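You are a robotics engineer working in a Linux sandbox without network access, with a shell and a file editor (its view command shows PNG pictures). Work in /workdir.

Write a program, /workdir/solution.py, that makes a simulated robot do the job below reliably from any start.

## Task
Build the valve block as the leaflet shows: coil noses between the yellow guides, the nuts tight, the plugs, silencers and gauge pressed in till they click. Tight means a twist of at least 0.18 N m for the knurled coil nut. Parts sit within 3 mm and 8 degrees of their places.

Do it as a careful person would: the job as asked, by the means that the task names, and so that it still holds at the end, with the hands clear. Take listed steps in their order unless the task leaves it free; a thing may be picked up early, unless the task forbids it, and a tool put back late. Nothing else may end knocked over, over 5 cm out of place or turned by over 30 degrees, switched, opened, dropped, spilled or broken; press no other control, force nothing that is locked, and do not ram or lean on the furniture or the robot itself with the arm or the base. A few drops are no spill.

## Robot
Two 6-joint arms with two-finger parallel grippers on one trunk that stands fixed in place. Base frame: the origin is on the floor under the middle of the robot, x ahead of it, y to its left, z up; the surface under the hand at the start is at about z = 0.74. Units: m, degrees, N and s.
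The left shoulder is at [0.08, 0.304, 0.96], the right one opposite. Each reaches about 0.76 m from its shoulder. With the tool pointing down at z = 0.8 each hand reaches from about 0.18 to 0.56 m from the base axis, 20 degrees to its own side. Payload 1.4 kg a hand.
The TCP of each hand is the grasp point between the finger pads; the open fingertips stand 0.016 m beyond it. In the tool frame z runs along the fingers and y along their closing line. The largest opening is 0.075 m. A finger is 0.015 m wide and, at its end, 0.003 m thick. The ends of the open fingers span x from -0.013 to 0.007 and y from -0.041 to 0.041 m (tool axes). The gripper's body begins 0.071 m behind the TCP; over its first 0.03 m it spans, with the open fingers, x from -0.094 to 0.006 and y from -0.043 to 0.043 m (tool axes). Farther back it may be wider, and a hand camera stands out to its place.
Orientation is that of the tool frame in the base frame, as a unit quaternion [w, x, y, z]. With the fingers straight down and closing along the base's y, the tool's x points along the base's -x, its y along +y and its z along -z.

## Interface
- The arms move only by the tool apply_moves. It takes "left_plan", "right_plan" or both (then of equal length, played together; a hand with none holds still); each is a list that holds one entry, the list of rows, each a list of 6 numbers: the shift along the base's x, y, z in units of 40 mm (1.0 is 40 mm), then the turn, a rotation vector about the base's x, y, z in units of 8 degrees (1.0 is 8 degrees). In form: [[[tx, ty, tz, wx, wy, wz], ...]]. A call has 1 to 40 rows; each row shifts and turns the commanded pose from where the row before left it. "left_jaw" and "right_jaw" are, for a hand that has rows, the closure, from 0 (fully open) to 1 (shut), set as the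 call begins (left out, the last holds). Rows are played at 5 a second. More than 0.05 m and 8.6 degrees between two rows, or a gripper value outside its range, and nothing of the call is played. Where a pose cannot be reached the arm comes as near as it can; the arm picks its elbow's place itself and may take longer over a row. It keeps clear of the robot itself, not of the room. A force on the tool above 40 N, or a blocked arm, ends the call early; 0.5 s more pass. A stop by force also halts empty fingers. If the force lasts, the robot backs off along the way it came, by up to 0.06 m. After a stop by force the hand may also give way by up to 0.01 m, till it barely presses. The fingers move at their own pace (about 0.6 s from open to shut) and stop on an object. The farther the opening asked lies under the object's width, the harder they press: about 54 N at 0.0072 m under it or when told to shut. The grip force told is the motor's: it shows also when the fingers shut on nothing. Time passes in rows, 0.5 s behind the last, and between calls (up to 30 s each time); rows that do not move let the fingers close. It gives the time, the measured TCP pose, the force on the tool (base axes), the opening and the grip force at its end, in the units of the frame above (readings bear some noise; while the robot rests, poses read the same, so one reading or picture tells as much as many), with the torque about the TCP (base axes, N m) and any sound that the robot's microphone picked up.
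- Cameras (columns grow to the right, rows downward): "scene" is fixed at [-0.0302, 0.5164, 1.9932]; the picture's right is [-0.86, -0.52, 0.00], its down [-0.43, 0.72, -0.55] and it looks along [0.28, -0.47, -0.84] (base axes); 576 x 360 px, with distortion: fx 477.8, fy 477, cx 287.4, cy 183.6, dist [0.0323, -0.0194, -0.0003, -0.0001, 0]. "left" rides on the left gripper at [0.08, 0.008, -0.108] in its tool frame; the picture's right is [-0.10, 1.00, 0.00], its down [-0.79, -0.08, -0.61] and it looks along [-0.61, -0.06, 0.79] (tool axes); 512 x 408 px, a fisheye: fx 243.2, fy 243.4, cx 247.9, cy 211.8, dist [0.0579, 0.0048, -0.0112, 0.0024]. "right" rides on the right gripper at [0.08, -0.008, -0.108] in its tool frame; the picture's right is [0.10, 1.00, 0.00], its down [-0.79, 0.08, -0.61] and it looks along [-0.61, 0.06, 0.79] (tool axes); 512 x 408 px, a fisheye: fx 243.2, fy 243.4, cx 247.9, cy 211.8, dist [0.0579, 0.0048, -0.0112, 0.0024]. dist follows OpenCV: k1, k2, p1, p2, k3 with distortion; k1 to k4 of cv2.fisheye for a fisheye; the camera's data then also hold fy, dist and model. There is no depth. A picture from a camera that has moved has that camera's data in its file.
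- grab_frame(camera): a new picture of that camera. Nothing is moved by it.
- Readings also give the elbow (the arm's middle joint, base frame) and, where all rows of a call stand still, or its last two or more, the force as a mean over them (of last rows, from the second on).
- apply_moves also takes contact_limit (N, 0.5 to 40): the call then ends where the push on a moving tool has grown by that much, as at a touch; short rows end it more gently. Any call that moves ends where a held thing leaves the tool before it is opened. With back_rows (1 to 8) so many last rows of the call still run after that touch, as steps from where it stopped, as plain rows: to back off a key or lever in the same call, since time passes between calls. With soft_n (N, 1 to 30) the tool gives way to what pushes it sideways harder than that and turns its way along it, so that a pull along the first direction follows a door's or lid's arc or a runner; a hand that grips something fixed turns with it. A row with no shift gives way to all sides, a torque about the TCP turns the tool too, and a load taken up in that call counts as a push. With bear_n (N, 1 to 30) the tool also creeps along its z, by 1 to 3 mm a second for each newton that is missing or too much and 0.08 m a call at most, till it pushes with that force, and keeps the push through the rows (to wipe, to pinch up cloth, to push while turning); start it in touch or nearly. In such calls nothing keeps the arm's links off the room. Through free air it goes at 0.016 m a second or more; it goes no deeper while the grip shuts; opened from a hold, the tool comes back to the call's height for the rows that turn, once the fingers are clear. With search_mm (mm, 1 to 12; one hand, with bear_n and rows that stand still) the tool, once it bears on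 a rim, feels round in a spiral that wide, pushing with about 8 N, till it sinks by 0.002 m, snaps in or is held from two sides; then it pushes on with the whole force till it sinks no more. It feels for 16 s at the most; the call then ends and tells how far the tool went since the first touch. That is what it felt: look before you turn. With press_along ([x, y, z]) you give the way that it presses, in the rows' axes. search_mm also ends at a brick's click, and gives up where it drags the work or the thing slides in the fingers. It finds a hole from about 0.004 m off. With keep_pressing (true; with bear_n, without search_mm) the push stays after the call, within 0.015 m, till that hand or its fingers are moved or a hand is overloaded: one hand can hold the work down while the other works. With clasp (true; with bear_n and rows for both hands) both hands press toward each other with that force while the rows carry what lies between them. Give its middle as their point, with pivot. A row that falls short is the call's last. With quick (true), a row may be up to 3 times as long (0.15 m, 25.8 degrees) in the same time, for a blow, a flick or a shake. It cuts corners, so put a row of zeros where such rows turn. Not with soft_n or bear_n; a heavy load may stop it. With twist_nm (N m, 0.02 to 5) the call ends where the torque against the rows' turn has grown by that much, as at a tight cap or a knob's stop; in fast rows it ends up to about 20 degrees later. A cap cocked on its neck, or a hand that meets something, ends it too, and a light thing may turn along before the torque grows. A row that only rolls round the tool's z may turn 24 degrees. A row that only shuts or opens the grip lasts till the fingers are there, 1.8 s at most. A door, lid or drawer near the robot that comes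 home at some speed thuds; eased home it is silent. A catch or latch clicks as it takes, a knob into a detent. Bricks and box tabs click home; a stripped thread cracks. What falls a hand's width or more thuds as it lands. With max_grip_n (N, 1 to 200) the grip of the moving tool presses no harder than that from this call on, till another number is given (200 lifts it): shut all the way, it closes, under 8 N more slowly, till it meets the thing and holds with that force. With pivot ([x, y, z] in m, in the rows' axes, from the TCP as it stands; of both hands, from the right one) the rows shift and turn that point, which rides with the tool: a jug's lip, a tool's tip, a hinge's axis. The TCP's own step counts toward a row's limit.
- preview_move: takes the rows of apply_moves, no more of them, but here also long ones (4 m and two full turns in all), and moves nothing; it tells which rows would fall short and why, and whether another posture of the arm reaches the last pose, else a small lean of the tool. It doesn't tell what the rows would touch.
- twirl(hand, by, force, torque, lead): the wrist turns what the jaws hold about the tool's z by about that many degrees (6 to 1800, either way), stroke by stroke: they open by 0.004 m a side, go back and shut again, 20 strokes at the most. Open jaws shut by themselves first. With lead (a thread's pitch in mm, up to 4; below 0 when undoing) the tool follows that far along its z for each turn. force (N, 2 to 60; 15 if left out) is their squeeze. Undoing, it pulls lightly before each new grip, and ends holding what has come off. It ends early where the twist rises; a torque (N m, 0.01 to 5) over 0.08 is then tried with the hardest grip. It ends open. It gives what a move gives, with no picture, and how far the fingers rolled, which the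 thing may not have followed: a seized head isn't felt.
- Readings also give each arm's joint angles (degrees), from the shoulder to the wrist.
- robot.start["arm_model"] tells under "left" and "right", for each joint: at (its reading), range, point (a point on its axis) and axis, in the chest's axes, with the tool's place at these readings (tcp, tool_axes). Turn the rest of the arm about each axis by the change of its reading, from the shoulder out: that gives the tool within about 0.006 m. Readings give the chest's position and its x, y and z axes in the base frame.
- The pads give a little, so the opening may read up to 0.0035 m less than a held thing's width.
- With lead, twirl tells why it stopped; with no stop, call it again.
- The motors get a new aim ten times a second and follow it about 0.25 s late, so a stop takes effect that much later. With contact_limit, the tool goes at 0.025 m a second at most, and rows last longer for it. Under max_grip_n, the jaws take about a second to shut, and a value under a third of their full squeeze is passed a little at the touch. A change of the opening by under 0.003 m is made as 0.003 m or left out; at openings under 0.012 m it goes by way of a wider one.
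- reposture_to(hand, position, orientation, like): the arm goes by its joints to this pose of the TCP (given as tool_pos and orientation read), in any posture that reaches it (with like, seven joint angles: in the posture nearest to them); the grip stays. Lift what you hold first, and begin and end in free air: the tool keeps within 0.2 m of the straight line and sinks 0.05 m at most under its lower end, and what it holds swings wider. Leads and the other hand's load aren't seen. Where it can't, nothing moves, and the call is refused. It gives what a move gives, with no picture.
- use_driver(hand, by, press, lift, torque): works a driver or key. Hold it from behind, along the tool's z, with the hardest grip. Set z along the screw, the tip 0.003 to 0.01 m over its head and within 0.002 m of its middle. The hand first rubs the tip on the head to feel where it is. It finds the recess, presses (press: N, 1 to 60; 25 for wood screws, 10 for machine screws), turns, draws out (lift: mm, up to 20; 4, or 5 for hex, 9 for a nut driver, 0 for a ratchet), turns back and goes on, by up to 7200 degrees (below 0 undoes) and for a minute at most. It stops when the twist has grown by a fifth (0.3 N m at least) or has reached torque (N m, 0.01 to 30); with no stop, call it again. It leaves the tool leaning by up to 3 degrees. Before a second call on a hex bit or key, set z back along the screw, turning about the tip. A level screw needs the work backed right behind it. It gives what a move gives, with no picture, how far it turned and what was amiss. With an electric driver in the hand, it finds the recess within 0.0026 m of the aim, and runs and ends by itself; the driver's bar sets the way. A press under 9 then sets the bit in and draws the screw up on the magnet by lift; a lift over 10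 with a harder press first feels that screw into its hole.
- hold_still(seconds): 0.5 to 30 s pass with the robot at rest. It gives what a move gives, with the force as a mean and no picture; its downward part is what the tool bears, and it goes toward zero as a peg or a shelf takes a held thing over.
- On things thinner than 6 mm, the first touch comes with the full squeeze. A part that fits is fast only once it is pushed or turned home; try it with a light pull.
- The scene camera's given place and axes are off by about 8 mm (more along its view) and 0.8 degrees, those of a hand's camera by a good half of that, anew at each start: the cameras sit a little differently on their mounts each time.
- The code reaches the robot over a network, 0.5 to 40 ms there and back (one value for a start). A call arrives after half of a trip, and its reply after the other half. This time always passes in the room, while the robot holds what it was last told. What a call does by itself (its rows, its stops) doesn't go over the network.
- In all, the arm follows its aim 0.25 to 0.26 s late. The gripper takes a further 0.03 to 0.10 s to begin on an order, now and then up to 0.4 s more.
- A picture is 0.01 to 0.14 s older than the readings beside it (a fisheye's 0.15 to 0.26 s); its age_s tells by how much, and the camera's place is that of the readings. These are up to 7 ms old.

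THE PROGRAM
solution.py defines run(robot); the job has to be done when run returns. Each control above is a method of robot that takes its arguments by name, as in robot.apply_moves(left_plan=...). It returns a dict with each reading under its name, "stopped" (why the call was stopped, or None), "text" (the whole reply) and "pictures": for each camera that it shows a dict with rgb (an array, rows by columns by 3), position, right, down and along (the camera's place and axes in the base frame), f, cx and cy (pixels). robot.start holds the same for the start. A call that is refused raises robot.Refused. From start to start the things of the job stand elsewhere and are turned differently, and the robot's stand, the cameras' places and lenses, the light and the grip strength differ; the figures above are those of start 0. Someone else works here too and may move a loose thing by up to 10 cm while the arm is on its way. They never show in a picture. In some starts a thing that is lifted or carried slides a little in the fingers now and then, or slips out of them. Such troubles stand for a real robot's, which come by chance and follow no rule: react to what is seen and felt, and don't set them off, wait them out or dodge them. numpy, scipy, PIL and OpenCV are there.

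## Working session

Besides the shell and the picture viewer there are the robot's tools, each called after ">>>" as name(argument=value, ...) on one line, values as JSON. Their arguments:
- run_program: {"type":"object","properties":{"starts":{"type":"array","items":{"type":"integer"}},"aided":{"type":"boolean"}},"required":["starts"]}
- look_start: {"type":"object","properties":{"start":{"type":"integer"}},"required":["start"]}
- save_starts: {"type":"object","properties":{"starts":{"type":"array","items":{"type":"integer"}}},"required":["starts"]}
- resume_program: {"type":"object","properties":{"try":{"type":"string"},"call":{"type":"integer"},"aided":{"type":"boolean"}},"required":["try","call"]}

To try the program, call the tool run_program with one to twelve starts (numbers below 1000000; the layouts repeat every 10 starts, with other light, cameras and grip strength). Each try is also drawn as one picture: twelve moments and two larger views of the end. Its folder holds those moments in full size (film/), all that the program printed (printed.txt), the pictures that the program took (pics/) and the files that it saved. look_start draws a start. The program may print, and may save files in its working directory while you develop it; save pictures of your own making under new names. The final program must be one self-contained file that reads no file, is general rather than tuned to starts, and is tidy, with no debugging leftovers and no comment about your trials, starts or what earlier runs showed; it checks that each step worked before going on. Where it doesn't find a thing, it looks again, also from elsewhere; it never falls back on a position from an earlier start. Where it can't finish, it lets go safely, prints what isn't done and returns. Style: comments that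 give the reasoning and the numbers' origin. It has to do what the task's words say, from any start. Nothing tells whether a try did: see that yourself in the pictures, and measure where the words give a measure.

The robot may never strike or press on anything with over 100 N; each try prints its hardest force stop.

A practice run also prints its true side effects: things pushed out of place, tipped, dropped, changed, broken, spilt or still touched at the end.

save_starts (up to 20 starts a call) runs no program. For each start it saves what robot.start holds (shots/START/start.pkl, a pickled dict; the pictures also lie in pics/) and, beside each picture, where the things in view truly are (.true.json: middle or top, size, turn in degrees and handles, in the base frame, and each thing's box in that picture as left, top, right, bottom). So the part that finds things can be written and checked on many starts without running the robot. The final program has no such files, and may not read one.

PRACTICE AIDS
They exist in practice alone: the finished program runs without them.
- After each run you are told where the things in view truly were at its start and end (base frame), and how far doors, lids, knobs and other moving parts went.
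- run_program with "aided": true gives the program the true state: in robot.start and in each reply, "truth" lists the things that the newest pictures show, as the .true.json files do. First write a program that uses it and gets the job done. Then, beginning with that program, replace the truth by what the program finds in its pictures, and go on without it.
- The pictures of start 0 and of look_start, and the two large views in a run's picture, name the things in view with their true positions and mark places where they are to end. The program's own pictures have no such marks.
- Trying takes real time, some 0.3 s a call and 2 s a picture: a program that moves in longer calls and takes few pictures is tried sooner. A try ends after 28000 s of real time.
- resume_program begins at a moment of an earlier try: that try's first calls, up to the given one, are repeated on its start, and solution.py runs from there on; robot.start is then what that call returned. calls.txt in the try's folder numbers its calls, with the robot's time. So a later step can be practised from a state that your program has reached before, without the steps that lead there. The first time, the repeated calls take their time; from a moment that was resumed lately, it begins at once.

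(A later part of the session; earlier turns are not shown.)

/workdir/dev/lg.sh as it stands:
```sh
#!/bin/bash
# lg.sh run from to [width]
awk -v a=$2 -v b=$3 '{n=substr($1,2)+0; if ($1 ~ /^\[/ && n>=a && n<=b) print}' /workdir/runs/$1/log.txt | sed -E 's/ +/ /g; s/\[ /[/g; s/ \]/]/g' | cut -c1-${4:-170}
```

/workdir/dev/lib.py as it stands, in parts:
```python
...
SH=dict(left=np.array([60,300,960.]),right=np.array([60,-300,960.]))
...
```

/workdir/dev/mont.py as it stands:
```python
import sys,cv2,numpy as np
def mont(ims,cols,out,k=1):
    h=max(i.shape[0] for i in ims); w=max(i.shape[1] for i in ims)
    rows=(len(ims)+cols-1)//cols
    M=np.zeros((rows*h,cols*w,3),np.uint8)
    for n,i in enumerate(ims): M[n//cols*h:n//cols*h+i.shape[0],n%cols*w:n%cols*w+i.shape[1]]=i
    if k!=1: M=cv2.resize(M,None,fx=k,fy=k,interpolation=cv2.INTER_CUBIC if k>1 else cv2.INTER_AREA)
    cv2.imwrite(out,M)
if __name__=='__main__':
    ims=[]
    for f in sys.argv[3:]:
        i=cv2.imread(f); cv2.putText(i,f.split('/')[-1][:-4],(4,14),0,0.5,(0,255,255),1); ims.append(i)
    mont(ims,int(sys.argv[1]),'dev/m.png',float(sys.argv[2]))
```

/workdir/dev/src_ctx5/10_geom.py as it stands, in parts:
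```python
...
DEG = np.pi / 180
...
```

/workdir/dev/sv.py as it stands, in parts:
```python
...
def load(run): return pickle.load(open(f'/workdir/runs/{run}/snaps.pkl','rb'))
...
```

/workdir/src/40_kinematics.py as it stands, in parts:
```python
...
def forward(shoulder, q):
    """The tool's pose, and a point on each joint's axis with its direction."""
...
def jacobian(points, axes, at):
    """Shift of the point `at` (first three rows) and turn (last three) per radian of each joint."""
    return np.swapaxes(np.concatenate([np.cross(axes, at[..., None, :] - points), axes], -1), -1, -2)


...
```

```bash
cd /workdir/dev; cat > t36.py <<'E'
from lib import *
for s in(17,11,14):
    O=pickle.load(open(f'../runs/014_start{s}/out.pkl','rb'))
    for side in SH:
        R=[o for o in O if o[0]==side and o[2].any()]; lag=np.array([o[3]-o[4] for o in R])/DEG; sg=-np.array([o[2] for o in R]); Q=np.array([o[4] for o in R])
        b=(lag[::2]+lag[1::2])/2; d=(lag[::2]-lag[1::2])/2*sg[::2]; q=Q[::2]
        print(s,side,'bias mean',b.mean(0),'sd',b.std(0),'\n     dead',d.mean(0),'sd',d.std(0))
        # lever arms of the hand about each joint
        tool,pts,ax=forward(SH[side],q); J=jacobian(pts,ax,tool[:,:3,3]-60*tool[:,:3,2])[:,2]
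        for j in(1,2,3):
            A=np.c_[np.ones(len(q)),J[:,j]/100]; c=np.linalg.lstsq(A,b[:,j],rcond=None)[0]; c2=np.linalg.lstsq(A,d[:,j],rcond=None)[0]; print('      j',j+1,'bias~',c,'res',(b[:,j]-A@c).std().round(2),'dead~',c2,end=';')
        print()
        if s==17 and side=='left':
            for i in np.argsort(J[:,1]): print(J[i,1:4].round(),(q[i]/DEG).round(),b[i],d[i])
            for k,o in enumerate(O):
                if o[0]==side and not o[2].any(): print('still',(o[4]-O[k-1][4])/DEG)
E
python3 t36.py
```

```text
17 left bias mean [-0.01 -0.02 -0.16  0.01 -0.04  0.07] sd [0.07 0.11 0.28 0.24 0.13 0.15] 
     dead [0.14 0.42 0.06 0.11 0.27 0.25] sd [0.04 0.15 0.25 0.2  0.1  0.1 ]
      j 2 bias~ [-0.1  -0.02] res 0.11 dead~ [0.44 0.01];      j 3 bias~ [0.17 0.12] res 0.28 dead~ [-0.09 -0.05];      j 4 bias~ [-0.01 -0.05] res 0.24 dead~ [ 0.04 -0.18];
[-576. -337.  -86.] [-30.  65.  33.  41.   8.  -9.] [-0.06  0.14 -0.57  0.26 -0.02  0.12] [ 0.13  0.24 -0.4   0.41  0.26  0.45]
[-557. -345.  -95.] [-37.  54.  59.  23.  24. -22.] [-0.08 -0.03 -0.02 -0.24  0.01  0.35] [ 0.15  0.57  0.01 -0.11  0.19  0.19]
[-550. -317.  -66.] [-49.  62.  38.  48.  31. -39.] [-0.09 -0.06  0.13 -0.14  0.13 -0.06] [0.17 0.48 0.15 0.38 0.12 0.29]
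[-546. -329.  -79.] [-45.  55.  57.  30.  39. -38.] [ 0.03 -0.12 -0.01 -0.29  0.03  0.25] [0.09 0.53 0.17 0.22 0.2  0.41]
[-541. -319.  -67.] [-27.  57.  45.  46. -31.  40.] [ 0.02  0.15 -0.73  0.55 -0.11  0.19] [0.19 0.36 0.06 0.17 0.3  0.15]
[-539. -343. -104.] [-36.  48.  74.  10. -28.  22.] [-0.02 -0.19  0.15 -0.07  0.07  0.13] [0.14 0.65 0.34 0.31 0.31 0.44]
[-528. -314.  -62.] [-38.  54.  52.  44. -33.  42.] [ 0.08 -0.01 -0.25  0.05 -0.19  0.03] [ 0.14  0.31 -0.26 -0.18  0.28  0.2 ]
[-500. -276.  -25.] [-18.  58.  40.  63.  13. -33.] [-0.03 -0.04  0.15 -0.12 -0.04 -0.11] [ 0.11  0.15 -0.1   0.09  0.28  0.3 ]
[-500. -291.  -38.] [-20.  52.  52.  50.   1.  -3.] [-0.04 -0.02 -0.58  0.32 -0.06  0.05] [0.21 0.46 0.01 0.21 0.42 0.15]
[-493. -269.  -17.] [-1. 58. 41. 62. -4. 12.] [ 0.03  0.14 -0.1  -0.16 -0.11 -0.16] [ 0.09  0.46 -0.14  0.01  0.32  0.25]
[-487. -314.  -67.] [ -4.  41.  74.  31.  12. -16.] [ 0.08 -0.12  0.1  -0.23 -0.36  0.24] [0.13 0.55 0.12 0.14 0.28 0.18]
[-483. -246.    1.] [-0. 64. 29. 77. -9. 37.] [-0.02  0.02  0.1  -0.28 -0.06  0.08] [ 0.05  0.32  0.71 -0.38  0.44  0.32]
[-479. -277.  -25.] [-14.  50.  51.  62. -18.  46.] [-0.04 -0.11 -0.31  0.15 -0.08  0.24] [0.19 0.37 0.08 0.07 0.18 0.22]
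[-472. -282.  -30.] [-18.  46.  58.  54.   7. -18.] [-0.08  0.14 -0.37  0.22  0.04 -0.09] [0.15 0.5  0.22 0.13 0.04 0.14]
[-467. -309.  -66.] [-22.  37.  83.  27. -23.  31.] [ 0.    0.19 -0.67  0.48  0.12  0.16] [0.09 0.55 0.44 0.51 0.15 0.31]
[-453. -229.   20.] [-36.  58.  37.  78.  -0.   3.] [ 0.04 -0.27  0.29 -0.34 -0.02 -0.  ] [ 0.16  0.09 -0.01  0.03  0.23  0.19]
[-404. -288.  -52.] [-43.  26.  99.  27.  14. -24.] [ 0.1  -0.11 -0.11 -0.17 -0.18  0.  ] [0.06 0.44 0.33 0.05 0.46 0.14]
[-391. -241.    7.] [  3.  35.  80.  58.   7. -43.] [-0.1  -0.11  0.05  0.04  0.07 -0.05] [ 0.18  0.47 -0.09  0.03  0.3   0.12]
[-378. -220.   30.] [-51.  37.  75.  68.  -0.  43.] [ 0.08 -0.07 -0.22  0.14 -0.18  0.24] [ 0.18  0.2  -0.25  0.23  0.24  0.15]
[-351. -242.   -1.] [-35.  24.  96.  46.   3. -13.] [ 0.08  0.   -0.15 -0.07 -0.16  0.18] [ 0.16  0.64 -0.21 -0.2   0.27  0.35]
[-335. -197.   48.] [-39.  31.  85.  65.  -0.   2.] [ 0.    0.01 -0.25  0.06  0.02  0.04] [0.17 0.51 0.07 0.11 0.15 0.22]
[-307. -298.  -74.] [-27.   2. 129.  12. -17.  21.] [-0.15 -0.01 -0.19 -0.02  0.25 -0.24] [0.19 0.38 0.13 0.24 0.4  0.28]
still [ 0.05 -0.28  0.45 -0.28  0.03  0.07]
still [-0.04  0.21 -0.32  0.23 -0.05 -0.05]
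still [ 0.05 -0.25  0.8  -0.48 -0.18  0.13]
still [-0.07 -0.01  0.51 -0.35  0.1  -0.06]
still [ 0.13 -0.12  0.21 -0.31  0.07  0.02]
still [-0.03  0.11 -0.07  0.22  0.04 -0.04]
still [ 0.09 -0.06  0.17 -0.32 -0.03  0.01]
still [ 0.09 -0.12  0.21 -0.08  0.06  0.02]
still [ 0.04 -0.01 -0.16  0.04 -0.05  0.05]
still [ 0.02 -0.01 -0.01  0.06  0.03 -0.03]
still [-0.29 -0.06  0.46 -0.34  0.12  0.  ]
still [ 0.1  -0.07  0.09 -0.03 -0.02 -0.04]
still [-0.22 -0.08  0.08 -0.25  0.04 -0.08]
still [ 0.08  0.06 -0.02  0.09 -0.08  0.06]
17 right bias mean [ 0.01 -0.09 -0.06  0.04 -0.06  0.06] sd [0.07 0.16 0.23 0.17 0.11 0.09] 
     dead [0.14 0.48 0.04 0.16 0.3  0.17] sd [0.05 0.28 0.56 0.35 0.12 0.06]
      j 2 bias~ [-0.28 -0.04] res 0.15 dead~ [-0.26 -0.17];      j 3 bias~ [0.29 0.14] res 0.23 dead~ [-0.28 -0.13];      j 4 bias~ [ 0.03 -0.14] res 0.16 dead~ [0.17 0.09];
11 left bias mean [ 0.03 -0.06 -0.1   0.02 -0.01  0.02] sd [0.06 0.19 0.37 0.27 0.11 0.11] 
     dead [0.13 0.41 0.07 0.14 0.31 0.23] sd [0.05 0.23 0.36 0.28 0.1  0.1 ]
      j 2 bias~ [-0.01  0.01] res 0.19 dead~ [-0.06 -0.1 ];      j 3 bias~ [-0.22 -0.04] res 0.37 dead~ [-0.08 -0.05];      j 4 bias~ [0.03 0.02] res 0.27 dead~ [0.15 0.03];
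11 right bias mean [ 0.02 -0.18  0.25 -0.14 -0.03 -0.01] sd [0.1  0.4  0.84 0.52 0.13 0.14] 
     dead [0.13 0.37 0.08 0.1  0.3  0.22] sd [0.05 0.18 0.29 0.17 0.07 0.11]
      j 2 bias~ [-0.28 -0.02] res 0.4 dead~ [ 0.09 -0.06];      j 3 bias~ [0.92 0.26] res 0.83 dead~ [1.08 0.39];      j 4 bias~ [-0.16 -0.24] res 0.51 dead~ [0.11 0.14];
14 left bias mean [ 0.03 -0.02 -0.19  0.07 -0.03  0.07] sd [0.07 0.38 0.62 0.37 0.1  0.1 ] 
     dead [ 0.14  0.32 -0.14  0.27  0.31  0.24] sd [0.08 0.49 0.9  0.55 0.13 0.11]
      j 2 bias~ [-0.19 -0.04] res 0.38 dead~ [0.81 0.1 ];      j 3 bias~ [-0.66 -0.16] res 0.61 dead~ [-0.76 -0.22];      j 4 bias~ [0.1  0.09] res 0.37 dead~ [0.35 0.22];
14 right bias mean [ 0.02 -0.23  0.34 -0.3  -0.05  0.12] sd [0.06 0.27 0.51 0.29 0.11 0.1 ] 
     dead [ 0.15  0.41 -0.07  0.1   0.25  0.16] sd [0.07 0.26 0.43 0.27 0.12 0.09]
      j 2 bias~ [0.44 0.15] res 0.24 dead~ [ 0.31 -0.02];      j 3 bias~ [0.64 0.11] res 0.51 dead~ [-0.63 -0.22];      j 4 bias~ [-0.31 -0.08] res 0.29 dead~ [0.1 0.1];
```

```bash
cd /workdir/dev; python3 - <<'E'
from sv import *
S=load('013_start17')
for e in S:
    if 605<e['n']<660: print(e['n'],e['side'][0],(e['q']/DEG).round(1),e['tool'][:3,3].round(1),forward(SH[e['side']],e['q'])[0][:3,3].round(1))
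S=load('013_start11')
for e in S:
    if 520<e['n']<560: print(e['n'],e['side'][0],(e['q']/DEG).round(1),e['tool'][:3,3].round(1),[(t['centre'],t['tilt']) for t in e['truth'] if t['name']=='fittings holder'])
E
./lg.sh 013_start11 528 547 130 | grep -v "fit_part\|fetch" | head -30
```

```text
608 l [ -1.8  65.8  46.6  46.7 -51.4  64.8] [632.4 176.6 828.7] [623.5 177.6 828.7]
610 l [-40.9  60.1  45.5  41.8   6.1 -11.5] [529.9 -79.2 849.4] [514.5 -82.4 858.2]
612 l [-41.3  62.7  48.9  36.2   6.6 -12.1] [532.2 -79.6 811.8] [514.5 -85.6 820.4]
614 l [-41.8  64.3  52.4  31.    7.5 -12.5] [530.3 -81.5 784.1] [512.4 -87.8 792.7]
627 l [-41.6  59.3  47.5  43.5   7.9 -12.9] [518.8 -72.2 843.9] [502.7 -75.7 852.3]
629 l [-41.6  59.3  56.7  32.1   7.5 -12.2] [520.4 -74.3 806.1] [504.8 -78.  814.9]
631 l [-41.6  61.3  58.7  27.9   7.5 -12.2] [520.6 -74.9 781.7] [505.2 -79.  790.3]
639 l [-10.8  55.3  57.4  52.2 -25.8  62.3] [580.9 162.8 832. ] [572.5 164.7 833.2]
641 l [-10.6  55.4  60.1  49.2 -26.5  62.3] [580.1 162.2 820.7] [571.6 164.5 822. ]
648 l [-10.3  56.   59.8  49.7 -27.4  62.7] [578.9 163.3 817. ] [570.1 164.8 818.1]
656 l [-10.2  53.5  61.8  50.1 -27.5  63.1] [573.5 164.4 829.2] [565.  166.7 830.4]
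658 l [-54.5  56.8  51.9  30.4  17.6 -23.6] [ 465.2 -182.   863.5] [ 446.  -182.8  877.2]
523 l [ -22.2   57.    39.6   87.3    7.7 -112.1] [501.7  98.8 892. ] [([0.486, -0.172, 0.752], 0)]
526 r [ 16.9  13.5 126.    0.3  -0.2  -0.6] [ 431.2 -178.5  859.9] [([0.486, -0.172, 0.752], 0)]
528 r [ 17.5  21.3 130.3 -11.6  -1.1  -0. ] [ 429.5 -176.5  808.7] [([0.486, -0.172, 0.752], 0)]
530 r [ 17.7  26.4 131.9 -18.3  -2.1   0.8] [ 428.8 -177.8  780.5] [([0.486, -0.172, 0.752], 0)]
535 r [ 38.   67.5  38.7  38.1 -19.   23.4] [564.4  47.8 832.3] [([0.486, -0.172, 0.752], 0)]
537 r [ 38.2  69.3  36.8  38.  -19.1  23.5] [567.5  51.3 825.8] [([0.486, -0.172, 0.752], 0)]
545 r [ 38.2  71.6  27.2  46.6 -19.4  23.6] [564.7  51.6 844.2] [([0.486, -0.172, 0.752], 0)]
547 r [ 21.4  52.7  63.4  28.8  44.3 -45.3] [548.1  -5.  875.2] [([0.486, -0.172, 0.752], 0)]
550 l [-45.6  56.7  52.   45.2 -14.2  26.3] [ 418.1 -112.6  850.6] [([0.486, -0.172, 0.752], 0)]
552 l [-45.7  59.4  56.1  38.2 -14.9  26.3] [ 418.3 -115.9  811.5] [([0.486, -0.172, 0.752], 0)]
554 l [-45.7  61.   59.7  32.8 -14.8  26.3] [ 417.7 -115.   782.7] [([0.486, -0.172, 0.752], 0)]
[528 1162] look pl0.81/75 pl0.85/75 pl0.63/75 si0.90/73 si0.89/82 ga0.83/115 ma0.71/748 fi0.71/369 seen 6 sh0.81 tool [429.5 -176.
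[529 1165] play r 7 tool [428.6 -177.6 780.7] F [-1.2 -0.7 0.6] w 32.3
[530 1165] look pl0.70/60 pl0.82/71 pl0.56/73 si0.94/35 si0.59/69 ga0.78/58 ma0.74/682 fi0.67/324 seen 6 sh0.70 tool [428.8 -177.8
[531 1166] play r 2 tool [428.6 -178.2 777.7] F [1. -1.9 -1.] w 32.3
[532 1167] play r 1 tool [428.7 -178.4 777.5] F [0. -0.8 0.6] w 20.9
[533 1169] play r 8 tool [427. -178.4 800.] F [-0.8 -1.1 -0.9] w 20.9
[533 1169] insert right [568. 51. 781.]
[533 1169] carry_to right [568. 51. 781.] 22.3 0
[534 1176] play r 30 foot [-1.1 -0.5 26.1] lean [0.1 -0.1] yaw 0.2 F [0.1 -0.2 1.2] w 20.9
[535 1176] look ma0.61/450 seen 1 sh0.50 foot [-3.2 3.3 21.9] lean [0.2 -0.3] yaw 0.1 ERR [-0.3 4.2 -1.1] tilt 1 TRUE [-2.8 -1. 23
[536 1178] play r 6 foot [-0.1 0.4 15.5] lean [0.1 -0.] yaw 0.1 F [-1.9 -2.1 -0.8] w 20.9
[537 1178] look ma0.66/423 seen 0 sh0.00 foot [-0. -0.2 15.4] lean [0. -0.2] yaw 0.1 ERR [0.3 4.1 -0.6] tilt 1 TRUE [-0.4 -4.4 16.
[538 1179] play r 2 foot [0.5 -0.6 12.1] lean [-0.3 0.] yaw -0.2 F [0. 0.5 0.9] w 20.9
[539 1180] play r 2 foot [-0.2 0.6 8.7] lean [0.1 -0.2] yaw -0.1 F [0.8 0.3 0.4] w 20.9
[540 1181] play r 2 foot [0.1 -0.6 12.6] lean [-0.1 -0.1] yaw -0.2 F [-2.9 -3.3 -0.3] w 20.9
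[541 1182] play r 2 foot [-0.8 -0.3 11.3] lean [0.2 0.1] yaw 0.2 F [2.9 2.7 -0.4] w 20.9
[541 1182] press [567. 51. 816.] 20
[542 1186] TEXT apply_moves heard: snap
[542 1186] play r 17 foot [-1.6 4.2 -1.5] lean [0.6 -1.2] yaw -0.0 F [-3.5 -2.2 -0.5] w 20.9
[542 1186] let_go right placed
[543 1188] play r 1 foot [-1.9 2.9 -0.5] lean [0.7 -1.3] yaw -0.0 F [-1.9 -0.8 -0.7] w 33.0
[544 1190] play r 7 tool [565.5 49.9 845.4] F [-7.2 -5.9 -1.6] w 33.0
[545 1190] look ma0.67/436 seen 0 sh-1.00 tool [564.7 51.6 844.2] ERR [-1.1 1.9 -0.5] tilt 2 TRUE [-0.6 0.7 -0.] yaw -180 
[545 1190] look_at 200 50
[546 1194] play r 17 tool [549.4 -5.9 874.3] F [0.3 0.1 0.2] w 74.8
[547 1194] look ma0.70/642 seen 0 sh0.00 tool [548.1 -5. 875.2] ERR [0.6 -0.7 8.] tilt 2 TRUE [-0.6 0.7 -0.] yaw -180 
[547 1194] MEASURE plug 0.2 sh 0.87 ERR [0.5 -0.9 0.2] tilt 2 TRUE [-0.6 0.7 -0.] yaw -180
[547 1194] take left plug w15.4 tilt30 [420. -118. 750.]
[547 1194] park right
```

```bash
cd /workdir; ls; ls dev; wc -l src/*.py
```

```text
dev
log.txt
pics
runs
shots
solution.py
src
start0
MP.pkl
P10.pkl
PP.pkl
a1.py
ba0.py
base0.py
base1.py
build.py
dim_coil.pkl
dim_gauge.pkl
dim_nut.pkl
dim_plug.pkl
dim_silencer.pkl
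dims.py
e1.pkl
ed.py
fing0.py
fing1.py
fing2.py
fits.pkl
hand.pkl
ids.txt
kin0.py
lay.py
lg.sh
lib.py
log.py
m.png
models.py
mont.py
mounts.pkl
picks.pkl
picks.py
src_ctx5
sv.py
t1.py
t10.py
t11.py
t12.py
t13.py
t14.py
t15.py
t16.py
t17.py
t18.py
t19.py
t2.py
t20.py
t21.py
t22.py
t23.py
t24.py
t25.py
t26.py
t27.py
t28.py
t29.py
t3.py
t30.py
t31.py
t32.py
t33.py
t34.py
t35.py
t36.py
t4.py
t5.py
t6.py
t7.py
t8.py
t9.py
tr.sh
x1.py
x2.py
x3.py
x4.py
x5.py
x6.py
x7.py
x8.py
x9.py
xa.py
z.png
z.py
z2.png
   99 src/10_geom.py
  368 src/20_vision.py
   86 src/25_search.py
   69 src/30_things.py
  133 src/40_kinematics.py
   75 src/45_hand.py
  172 src/50_arm.py
  325 src/60_world.py
  192 src/70_plan.py
  396 src/80_job.py
 1915 total
```

```bash
cd /workdir; cat src/10_geom.py src/20_vision.py
```

```text
import functools
import itertools

import cv2
import numpy as np
from scipy.linalg import block_diag
from scipy.spatial.transform import Rotation

# ---------------------------------------------------------------------------
# Geometry.  Lengths are in mm and poses are 4x4 matrices; metres appear only
# where the robot is spoken to.
# ---------------------------------------------------------------------------

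UP = np.array([0.0, 0.0, 1.0])
DEG = np.pi / 180


def rotation(vector):
    return cv2.Rodrigues(np.asarray(vector, float))[0]


def rotation_vector(matrix):
    return Rotation.from_matrix(matrix).as_rotvec()


def pose(position=(0, 0, 0), matrix=None):
    out = np.eye(4)
    out[:3, 3] = position
    if matrix is not None:
        out[:3, :3] = matrix
    return out


def upright(x, y, z, yaw=0.0):
    return pose((x, y, z), rotation(UP * yaw))


def inverse(p):
    return np.linalg.inv(p)


def carry(p, points):
    return np.asarray(points, float) @ p[:3, :3].T + p[:3, 3]


def nudge(six):
    """The pose of a shift (first three) and a rotation vector (last three)."""
    return pose(six[:3], rotation(six[3:6]))


def as_six(p):
    return np.r_[p[:3, 3], rotation_vector(p[:3, :3])]


def shifted(p, shift):
    return pose(shift) @ p


def turned(p, vector, about):
    """The pose p, turned by a rotation vector about a point (outer frame)."""
    r = rotation(vector)
    return pose(about - r @ about, r) @ p


def moved(p, six):
    """The pose p, shifted and turned about its own origin along the outer axes."""
    return pose(p[:3, 3] + six[:3], rotation(six[3:6]) @ p[:3, :3])


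def difference(p, q):
    """The six numbers that move q to p."""
    return np.r_[p[:3, 3] - q[:3, 3], rotation_vector(p[:3, :3] @ q[:3, :3].T)]


def blend(p, q, share):
    """The pose this share of the straight way from p to q."""
    return moved(p, share * difference(q, p))


def yaw_of(p):
    return np.arctan2(p[1, 0] - p[0, 1], p[0, 0] + p[1, 1])


def lean_of(p):
    return np.arccos(np.clip(p[2, 2], -1, 1))


def wrap(angle, period=2 * np.pi):
    return (angle + period / 2) % period - period / 2


def norm(v):
    return np.linalg.norm(v, axis=-1)


def unit(v):
    return v / np.maximum(norm(v), 1e-9)[..., None]


# ---------------------------------------------------------------------------
# Pictures, and things modelled as boxes and upright cylinders.
# ---------------------------------------------------------------------------

# Measured in pictures balanced on the bench top: each material's colour (RGB) from above
# and as a wall, and the spread of its tones (see `tones`).
COLOURS = {
    "bench": ((108, 145, 176), (108, 145, 176), (0.22, 0.04, 0.02)),
    "alu": ((140, 145, 149), (71, 79, 83), (0.25, 0.04, 0.02)),
    "steel": ((102, 112, 116), (65, 72, 75), (0.3, 0.06, 0.02)),
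    "plate": ((65, 70, 74), (37, 50, 62), (0.22, 0.04, 0.02)),
    "grey": ((110, 117, 125), (55, 64, 70), (0.22, 0.04, 0.02)),
    "black": ((48, 51, 54), (18, 21, 23), (0.22, 0.05, 0.02)),
    "hole": ((8, 8, 7), (8, 8, 7), (0.3, 0.35, 0.1)),
    "yellow": ((165, 141, 70), (76, 69, 32), (0.28, 0.2, 0.07)),
    "brass": ((120, 105, 55), (59, 53, 29), (0.28, 0.25, 0.08)),
    "blue": ((54, 84, 156), (16, 31, 62), (0.28, 0.2, 0.03)),
    "orange": ((192, 106, 51), (105, 58, 29), (0.22, 0.22, 0.06)),
    "white": ((198, 204, 206), (122, 132, 133), (0.22, 0.04, 0.02)),
    "label": ((130, 135, 138), (71, 77, 80), (0.3, 0.04, 0.02)),
    "lamp": ((185, 173, 127), (185, 173, 127), (0.25, 0.2, 0.05)),
}
MATERIALS = list(COLOURS)
PALETTE, WALL_PALETTE, TONE_SPREAD = (np.array(column, float) for column in zip(*COLOURS.values()))
# Brightness and two colour differences; colour edges are the most telling ones.
OPPONENT = np.array([[0.33, 0.34, 0.33], [0.8, 0.0, -0.8], [-0.5, 1.0, -0.5]])
QUARTER_TURN = np.array([[0.0, 1.0], [-1.0, 0.0]])


class View:
    """One picture with its lens; `pose` is the camera's place in the world."""

    def __init__(self, picture, gain=None):
        self.focal = np.array([picture["f"], picture["fy"]])
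        self.centre = np.array([picture["cx"], picture["cy"]])
        self.dist = np.array(picture["dist"], float)
        self.pose = pose(1000 * np.array(picture["position"]), Rotation.from_matrix(
            np.c_[picture["right"], picture["down"], picture["along"]]).as_matrix())
        rgb = picture["rgb"].astype(np.float32)
        rows, columns = np.indices(rgb.shape[:2])
        # The fisheye's corners are black beyond this radius.
        self.free = np.hypot(columns - self.centre[0], rows - self.centre[1]) < 276
        self.gain = self._balance(rgb) if gain is None else gain
        self.rgb = cv2.GaussianBlur(rgb, (0, 0), 0.6) * self.gain
        self.image = self.rgb @ OPPONENT.T.astype(np.float32)

    def _balance(self, rgb):
        """Gains that give the bench, the largest bluish area, its standard colour."""
        pixels = cv2.blur(rgb, (5, 5))[::4, ::4][self.free[::4, ::4]] + 1
        blueness = np.log(pixels[:, 2] / pixels[:, 0])
        light = pixels[:, 2] > 0.5 * np.percentile(pixels[:, 2], 80)
        bench = pixels[light & (np.abs(blueness - np.percentile(blueness[light], 85)) < 0.12)]
        return (PALETTE[0] / np.median(bench[bench[:, 2] >= np.median(bench[:, 2])], axis=0)).astype(np.float32)

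    def _bent(self, angle):
        k, square = self.dist, angle * angle
        return angle * (1 + square * (k[0] + square * (k[1] + square * (k[2] + square * k[3]))))

    def project_local(self, points):
        radius = np.maximum(np.hypot(points[..., 0], points[..., 1]), 1e-9)
        angle = np.minimum(np.arctan2(radius, points[..., 2]), 1.4)
        return points[..., :2] * (self._bent(angle) / radius)[..., None] * self.focal + self.centre

    def project(self, points):
        return self.project_local(carry(inverse(self.pose), points))

    def rays(self, pixels):
        """World directions of these pixels."""
        flat = (np.asarray(pixels, float) - self.centre) / self.focal
        radius = np.maximum(norm(flat), 1e-9)
        angles = np.linspace(0, 1.4, 400)
        angle = np.interp(radius, self._bent(angles), angles)
        local = np.concatenate([flat * (np.sin(angle) / radius)[..., None], np.cos(angle)[..., None]], -1)
        return local @ self.pose[:3, :3].T

    def on_level(self, pixels, height):
        rays = self.rays(pixels)
        eye = self.pose[:3, 3]
        return eye + rays * ((height - eye[2]) / np.minimum(rays[..., 2], -0.02))[..., None]

    def sees(self, pixels):
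        """Whether these pixels lie in the picture and are not hidden by the hand."""
        u, v = np.rint(pixels[..., 0]).astype(int), np.rint(pixels[..., 1]).astype(int)
        rows, columns = self.free.shape
        inside = (u >= 2) & (u < columns - 2) & (v >= 2) & (v < rows - 2)
        return inside & self.free[np.clip(v, 0, rows - 1), np.clip(u, 0, columns - 1)]

    def sample(self, pixels, image=None):
        image = self.image if image is None else image
        flat = pixels.reshape(-1, 2).astype(np.float32)
        # cv2.remap wants a map with short sides.
        grid = np.resize(flat, (len(flat) // 1024 + 1, 1024, 2))
        values = cv2.remap(image, grid, None, cv2.INTER_LINEAR, borderMode=cv2.BORDER_REPLICATE)
        return values.reshape(-1, *image.shape[2:])[:len(flat)].reshape(*pixels.shape[:-1], *image.shape[2:])


def box(x, y, z, material):
    return (False, (x[0], y[0], z[0]), (x[1], y[1], z[1]), material)


def slab(x, y, half_x, half_y, z, material):
    return box((x - half_x, x + half_x), (y - half_y, y + half_y), z, material)


def rod(x, y, radius, z, material):
    return (True, (x - radius, y - radius, z[0]), (x + radius, y + radius, z[1]), material)


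def mark(height):
    """The z range of a flat marking, such as the mouth of a bore."""
    return (height - 0.05, height + 0.05)


class Shape:
    """A union of boxes and upright cylinders."""

    def __init__(self, solids):
        self.round = np.array([s[0] for s in solids])
        self.low = np.array([s[1] for s in solids], float)
        self.high = np.array([s[2] for s in solids], float)
        self.material = np.array([MATERIALS.index(s[3]) for s in solids])
        self.middle, self.half = (self.low + self.high) / 2, (self.high - self.low) / 2
        self.height = self.high[:, 2].max()
        self.radius = np.where(self.round, norm(self.middle[:, :2]) + self.half[:, 0],
                               norm(np.abs(self.middle[:, :2]) + self.half[:, :2])).max()
        self.bound = np.hypot(self.radius, self.height / 2)
        self.corners = np.array(list(itertools.product(*zip(self.low.min(0), self.high.max(0)))))
        self._lay_edges()

    def _lay_edges(self):
        """Points along all edges, as (solid, place in its unit box, direction)."""
        rows = []
        for i, half in enumerate(self.half):
            thin = half < 0.2
            if self.round[i]:
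                count = int(np.clip(half[0] * 3, 12, 40))
                for a in np.arange(count) * 2 * np.pi / count:
                    rows += [(i, np.cos(a), np.sin(a), z, -np.sin(a), np.cos(a), 0) for z in (1, -1)[:2 - thin[2]]]
                continue
            for axis in np.flatnonzero(~thin):
                b, c = (axis + 1) % 3, (axis + 2) % 3
                count = int(np.clip(half[axis] * 0.7, 2, 10) + half[axis] / 8)
                for sb in (1, -1)[:2 - thin[b]]:
                    for sc in (1, -1)[:2 - thin[c]]:
                        for along in (np.arange(count) + 1) * 2 / (count + 1) - 1:
                            place = np.zeros(3)
                            place[[axis, b, c]] = along, sb, sc
                            rows.append((i, *place, *np.eye(3)[axis]))
        self._edges = np.array(rows, float)

    def edges(self, eye):
        """Edge points with their directions, the cylinders' outlines from `eye` included."""
        rows = [self._edges]
        for i in np.flatnonzero(self.round & (self.half[:, 2] > 1)):
            to_eye = eye[:2] - self.middle[i, :2]
            spread = np.arccos(min(self.half[i, 0] / max(norm(to_eye), 1e-6), 1))
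            count = int(np.clip(self.half[i, 2] * 0.8, 1, 10))
            for a in np.arctan2(to_eye[1], to_eye[0]) + np.array([-spread, spread]):
                rows.append([(i, np.cos(a), np.sin(a), z, 0, 0, 1)
                             for z in (np.arange(count) + 1) * 2 / (count + 1) - 1])
        rows = np.vstack(rows)
        solid = rows[:, 0].astype(int)
        return self.middle[solid] + rows[:, 1:4] * self.half[solid], rows[:, 4:], solid

    def cast(self, eye, rays):
        """Distance, material and surface normal where the rays first meet the shape."""
        rays = np.where(np.abs(rays) < 1e-9, 1e-9, rays)
        a, b = (self.low - eye)[None] / rays[:, None], (self.high - eye)[None] / rays[:, None]
        enter, leave = np.minimum(a, b), np.maximum(a, b)
        if self.round.any():
            offset = eye[:2] - self.middle[self.round, :2]
            flat = (rays[:, :2] ** 2).sum(1)[:, None]
            mid = -(rays[:, :2] @ offset.T) / flat
            square = mid ** 2 - ((offset ** 2).sum(1) - self.half[self.round, 0] ** 2) / flat
            chord = np.where(square > 0, np.sqrt(np.abs(square)), -1e6)
            enter[:, self.round, :2] = (mid - chord)[..., None]
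            leave[:, self.round, :2] = (mid + chord)[..., None]
        near = np.maximum(np.maximum(enter[..., 0], enter[..., 1]), enter[..., 2])
        far = np.minimum(np.minimum(leave[..., 0], leave[..., 1]), leave[..., 2])
        near[(near > far) | (near < 0)] = np.inf
        solid, each = near.argmin(1), np.arange(len(rays))
        distance = near[each, solid]
        axis = enter[each, solid].argmax(1)
        normal = -np.eye(3)[axis] * np.sign(rays)
        wall = self.round[solid] & (axis < 2) & np.isfinite(distance)
        normal[wall] = unit((eye + rays[wall] * distance[wall, None] - self.middle[solid[wall]]) * (1, 1, 0))
        return distance, self.material[solid], normal

    def depth(self, up):
        """How far the shape reaches below its origin when this direction of its own points up."""
        level = np.where(self.round, self.half[:, 0] * norm(up[:2]), self.half[:, :2] @ np.abs(up[:2]))
        return max(0, *(level + self.half[:, 2] * abs(up[2]) - self.middle @ up))

    def clearance(self, points):
        """Distance from each point to the shape; below zero inside it."""
        offset = np.abs(points[:, None] - self.middle)
        gap = offset - self.half
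        gap[:, self.round, 0] = norm(offset[:, self.round, :2]) - self.half[self.round, 0]
        gap[:, self.round, 1] = -1e3
        return (norm(np.maximum(gap, 0)) + np.minimum(gap.max(2), 0)).min(1)


class Body:
    """A shape at a place in the world."""

    def __init__(self, name, shape, place):
        self.name, self.shape, self.pose = name, shape, place
        self.state = "loose"

    @property
    def position(self):
        return self.pose[:3, 3]

    @property
    def middle(self):
        return carry(self.pose, UP * self.shape.height / 2)


def cast(view, bodies, rays):
    """Distance, material, normal and body number that these rays from the camera meet."""
    eye = view.pose[:3, 3]
    distance = np.full(len(rays), np.inf)
    material, owner = np.zeros(len(rays), int), np.full(len(rays), -1)
    normal = np.tile(UP, (len(rays), 1))
    for number, body in enumerate(bodies):
        near = np.flatnonzero(norm(np.cross(rays, body.middle - eye)) < body.shape.bound)
        if not len(near):
            continue
        turn = body.pose[:3, :3]
        d, m, n = body.shape.cast((eye - body.position) @ turn, rays[near] @ turn)
        first = d < distance[near]
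        hit = near[first]
        distance[hit], material[hit], normal[hit], owner[hit] = d[first], m[first], n[first] @ turn.T, number
    return distance, material, normal, owner


def shaded(material, normal):
    """Expected colour: the light comes from above, so walls are darker than tops."""
    up = np.clip(normal[:, 2:], 0, 1)
    return PALETTE[material] * up + WALL_PALETTE[material] * (1 - up)


def visible_edges(view, body, scene):
    """The body's edge points that the camera sees, each with the colour step expected across it."""
    eye = view.pose[:3, 3]
    local, along, solid = body.shape.edges(carry(inverse(body.pose), eye))
    points = carry(body.pose, local)
    pixels = view.project(points)
    keep = np.flatnonzero(view.sees(pixels))
    keep = keep[cast(view, scene, unit(points[keep] - eye))[0] > norm(points[keep] - eye) - 0.4]
    local, along, solid, points, pixels = local[keep], along[keep], solid[keep], points[keep], pixels[keep]
    tangent = view.project(points + 0.5 * along @ body.pose[:3, :3].T) - pixels
    across = unit(tangent) @ QUARTER_TURN
    (d0, m0, n0, _), (d1, m1, n1, _) = (cast(view, scene, view.rays(pixels + s * across)) for s in (-1.3, 1.3))
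    step = (shaded(m1, n1) - shaded(m0, n0)) @ OPPONENT.T
    # Where two flush faces of one material meet there is nothing to see.
    flush = (m0 == m1) & ((n0 * n1).sum(1) > 0.9) & (np.abs(np.minimum(d0, 1e4) - np.minimum(d1, 1e4)) < 8)
    keep = ~flush & (norm(tangent) > 0.12)
    # The sign of a step between like greys depends on the lamps, so it is left open.
    step[(m0 == m1) | (norm(step) < 35)] = 0
    return local[keep], along[keep], step[keep], solid[keep]


def seek_edges(view, pixels, across, step, reach):
    """How far each expected edge lies from its pixel, along `across`, and how clear it is (0 to 1)."""
    offsets = np.arange(-np.ceil(reach) - 1.5, np.ceil(reach) + 1.6, 0.5)
    line = pixels[:, None] + offsets[:, None] * across[:, None]
    beside = across[:, None, ::-1] * (1, -1)
    profile = sum(view.sample(line + s * beside) for s in (-1, 0, 1)) / 3
    slope = profile[:, 4:] - profile[:, :-4]
    size = norm(slope)
    agree = (slope * unit(step)[:, None]).sum(2)
    score = np.where(norm(step)[:, None] > 0, np.maximum(agree, 0) ** 2 / (size + 1e-6), 0.6 * size)
    level = (profile[:, 4:, 0] + profile[:, :-4, 0]) / 2 + 40
    left, mid, right = score[:, :-2], score[:, 1:-1], score[:, 2:]
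    clear = (mid / level[:, 1:-1]) * ((mid >= left) & (mid > right) & view.sees(line[:, 3:-3]))
    best = (np.sqrt(clear) * np.exp(-0.5 * (offsets[3:-3] / (0.8 * reach)) ** 2)).argmax(1)
    at = np.arange(len(best)), best
    fine = 0.25 * (left[at] - right[at]) / np.minimum(left[at] - 2 * mid[at] + right[at], -1e-6)
    return offsets[3:-3][best] + np.clip(fine, -0.3, 0.3), np.clip((clear[at] - 0.03) / 0.15, 0, 1)


def edge_terms(view, points, along, step, reach):
    """Pixel misses of world edge points, their clearness, and pixels per mm of motion."""
    pixels = view.project(points)
    across = unit(view.project(points + 0.5 * along) - pixels) @ QUARTER_TURN
    miss, clear = seek_edges(view, pixels, across, step, reach)
    gain = np.stack([((view.project(points + 0.1 * e) - pixels) * across).sum(1) * 10 for e in np.eye(3)], 1)
    return miss, clear, gain


def best_shift(view, scene, bodies, reach):
    """The level shift of these bodies, within `reach`, at which their edges agree best with the picture."""
    edges = [visible_edges(view, body, scene) for body in bodies]
    points = np.vstack([carry(body.pose, edge[0]) for body, edge in zip(bodies, edges)])
    along = np.vstack([edge[1] @ body.pose[:3, :3].T for body, edge in zip(bodies, edges)])
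    step = np.vstack([edge[2] for edge in edges])
    keep = np.flatnonzero(norm(step) > 0)
    keep = keep[::len(keep) // 400 + 1]
    points, along, step = points[keep], along[keep], unit(step[keep])
    across = 2.5 * unit(view.project(points + 0.5 * along) - view.project(points)) @ QUARTER_TURN
    grid = np.arange(-reach, reach + 1, 2.0)
    shifts = np.stack(np.meshgrid(grid, grid, [0]), -1).reshape(-1, 3)
    pixels = view.project(points + shifts[:, None])
    a, b = view.sample(pixels - across), view.sample(pixels + across)
    agree = ((b - a) * step).sum(2) / ((a[..., 0] + b[..., 0]) / 2 + 40)
    score = (np.clip(agree, -0.1, 0.25) * view.sees(pixels)).sum(1)
    # Along a lone straight edge all shifts are equally good; the least is taken.
    return shifts[((score + 1) * (1 - 0.15 * norm(shifts) / reach)).argmax()]


def robust_step(rows, miss, clear, reach, prior, offset):
    """Least squares for the edge misses, with outliers weighted down and a Gaussian prior."""
    change = np.zeros(rows.shape[1])
    for width in np.geomspace(reach, max(0.3 * reach, 0.6), 5):
        # Neighbouring points share their errors, so each counts as one of 1 px.
        weight = clear / (1 + ((miss - rows @ change) / width) ** 2) ** 2
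        information = rows.T @ (rows * weight[:, None])
        change = np.linalg.solve(information + prior, rows.T @ (weight * miss) - prior @ offset)
    return change, information


def spread(shift=(0, 0, 0), degrees=(0, 0, 0), axes=np.eye(3)):
    """The covariance of a pose with these deviations along and about the given axes."""
    both = block_diag(axes, axes)
    return both @ np.diag(np.r_[np.maximum(shift, 1e-3), np.maximum(degrees, 1e-3) * DEG] ** 2) @ both.T


FIXED = spread()


def fit(view, scene, free, camera_covariance=FIXED, reaches=(6, 4, 2.5, 1.5, 1.5), earlier=()):
    """Move bodies, and the camera if it is given a covariance, till their edges match the picture.

    `free` maps each body to be matched to the covariance of its place, in its own axes.
    With `earlier` views of the same scene, the covariance is that of all cameras together.
    Gives each body's share of edge points that were found, the number that were looked
    for, and what the picture tells about the camera's place (an information matrix).
    """
    views, bodies = [view, *earlier], list(free)
    prior = block_diag(*(np.linalg.inv(covariance) for covariance in (camera_covariance, *free.values())))
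    offset = np.zeros(len(prior))
    slot = {thing: slice(6 * k, 6 * k + 6) for k, thing in enumerate(views + bodies)}
    pairs = list(itertools.product(views, bodies))
    for stage, reach in enumerate(reaches):
        if stage % 2 == 0:
            edges = [visible_edges(seer, body, scene) for seer, body in pairs]
        rows, misses, clears = [], [], []
        for (seer, body), (local, along, step, _) in zip(pairs, edges):
            points, turn = carry(body.pose, local), body.pose[:3, :3]
            miss, clear, gain = edge_terms(seer, points, along @ turn.T, step, reach)
            row = np.zeros((len(miss), len(prior)))
            row[:, slot[seer]] = -np.c_[gain, np.cross(points - seer.pose[:3, 3], gain)]
            row[:, slot[body]] = np.c_[gain @ turn, np.cross(local, gain @ turn)]
            rows.append(row), misses.append(miss), clears.append(clear)
        change, information = robust_step(np.vstack(rows), np.concatenate(misses), np.concatenate(clears),
                                          reach, prior, offset)
        offset += change
        for seer in views:
            seer.pose = moved(seer.pose, change[slot[seer]])
        for body in bodies:
            body.pose = body.pose @ nudge(change[slot[body]])
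    count = {body: len(miss) for body, miss in zip(bodies, misses)}
    share = {body: ((np.abs(miss - row @ change) < 0.9) & (clear > 0.15)).sum() / max(len(miss), 1)
             for body, row, miss, clear in zip(bodies, rows, misses, clears)}
    total = information + prior
    posterior = total[:6, :6] - total[:6, 6:] @ np.linalg.solve(total[6:, 6:], total[6:, :6])
    return share, count, posterior - np.linalg.inv(camera_covariance[:6, :6])
```

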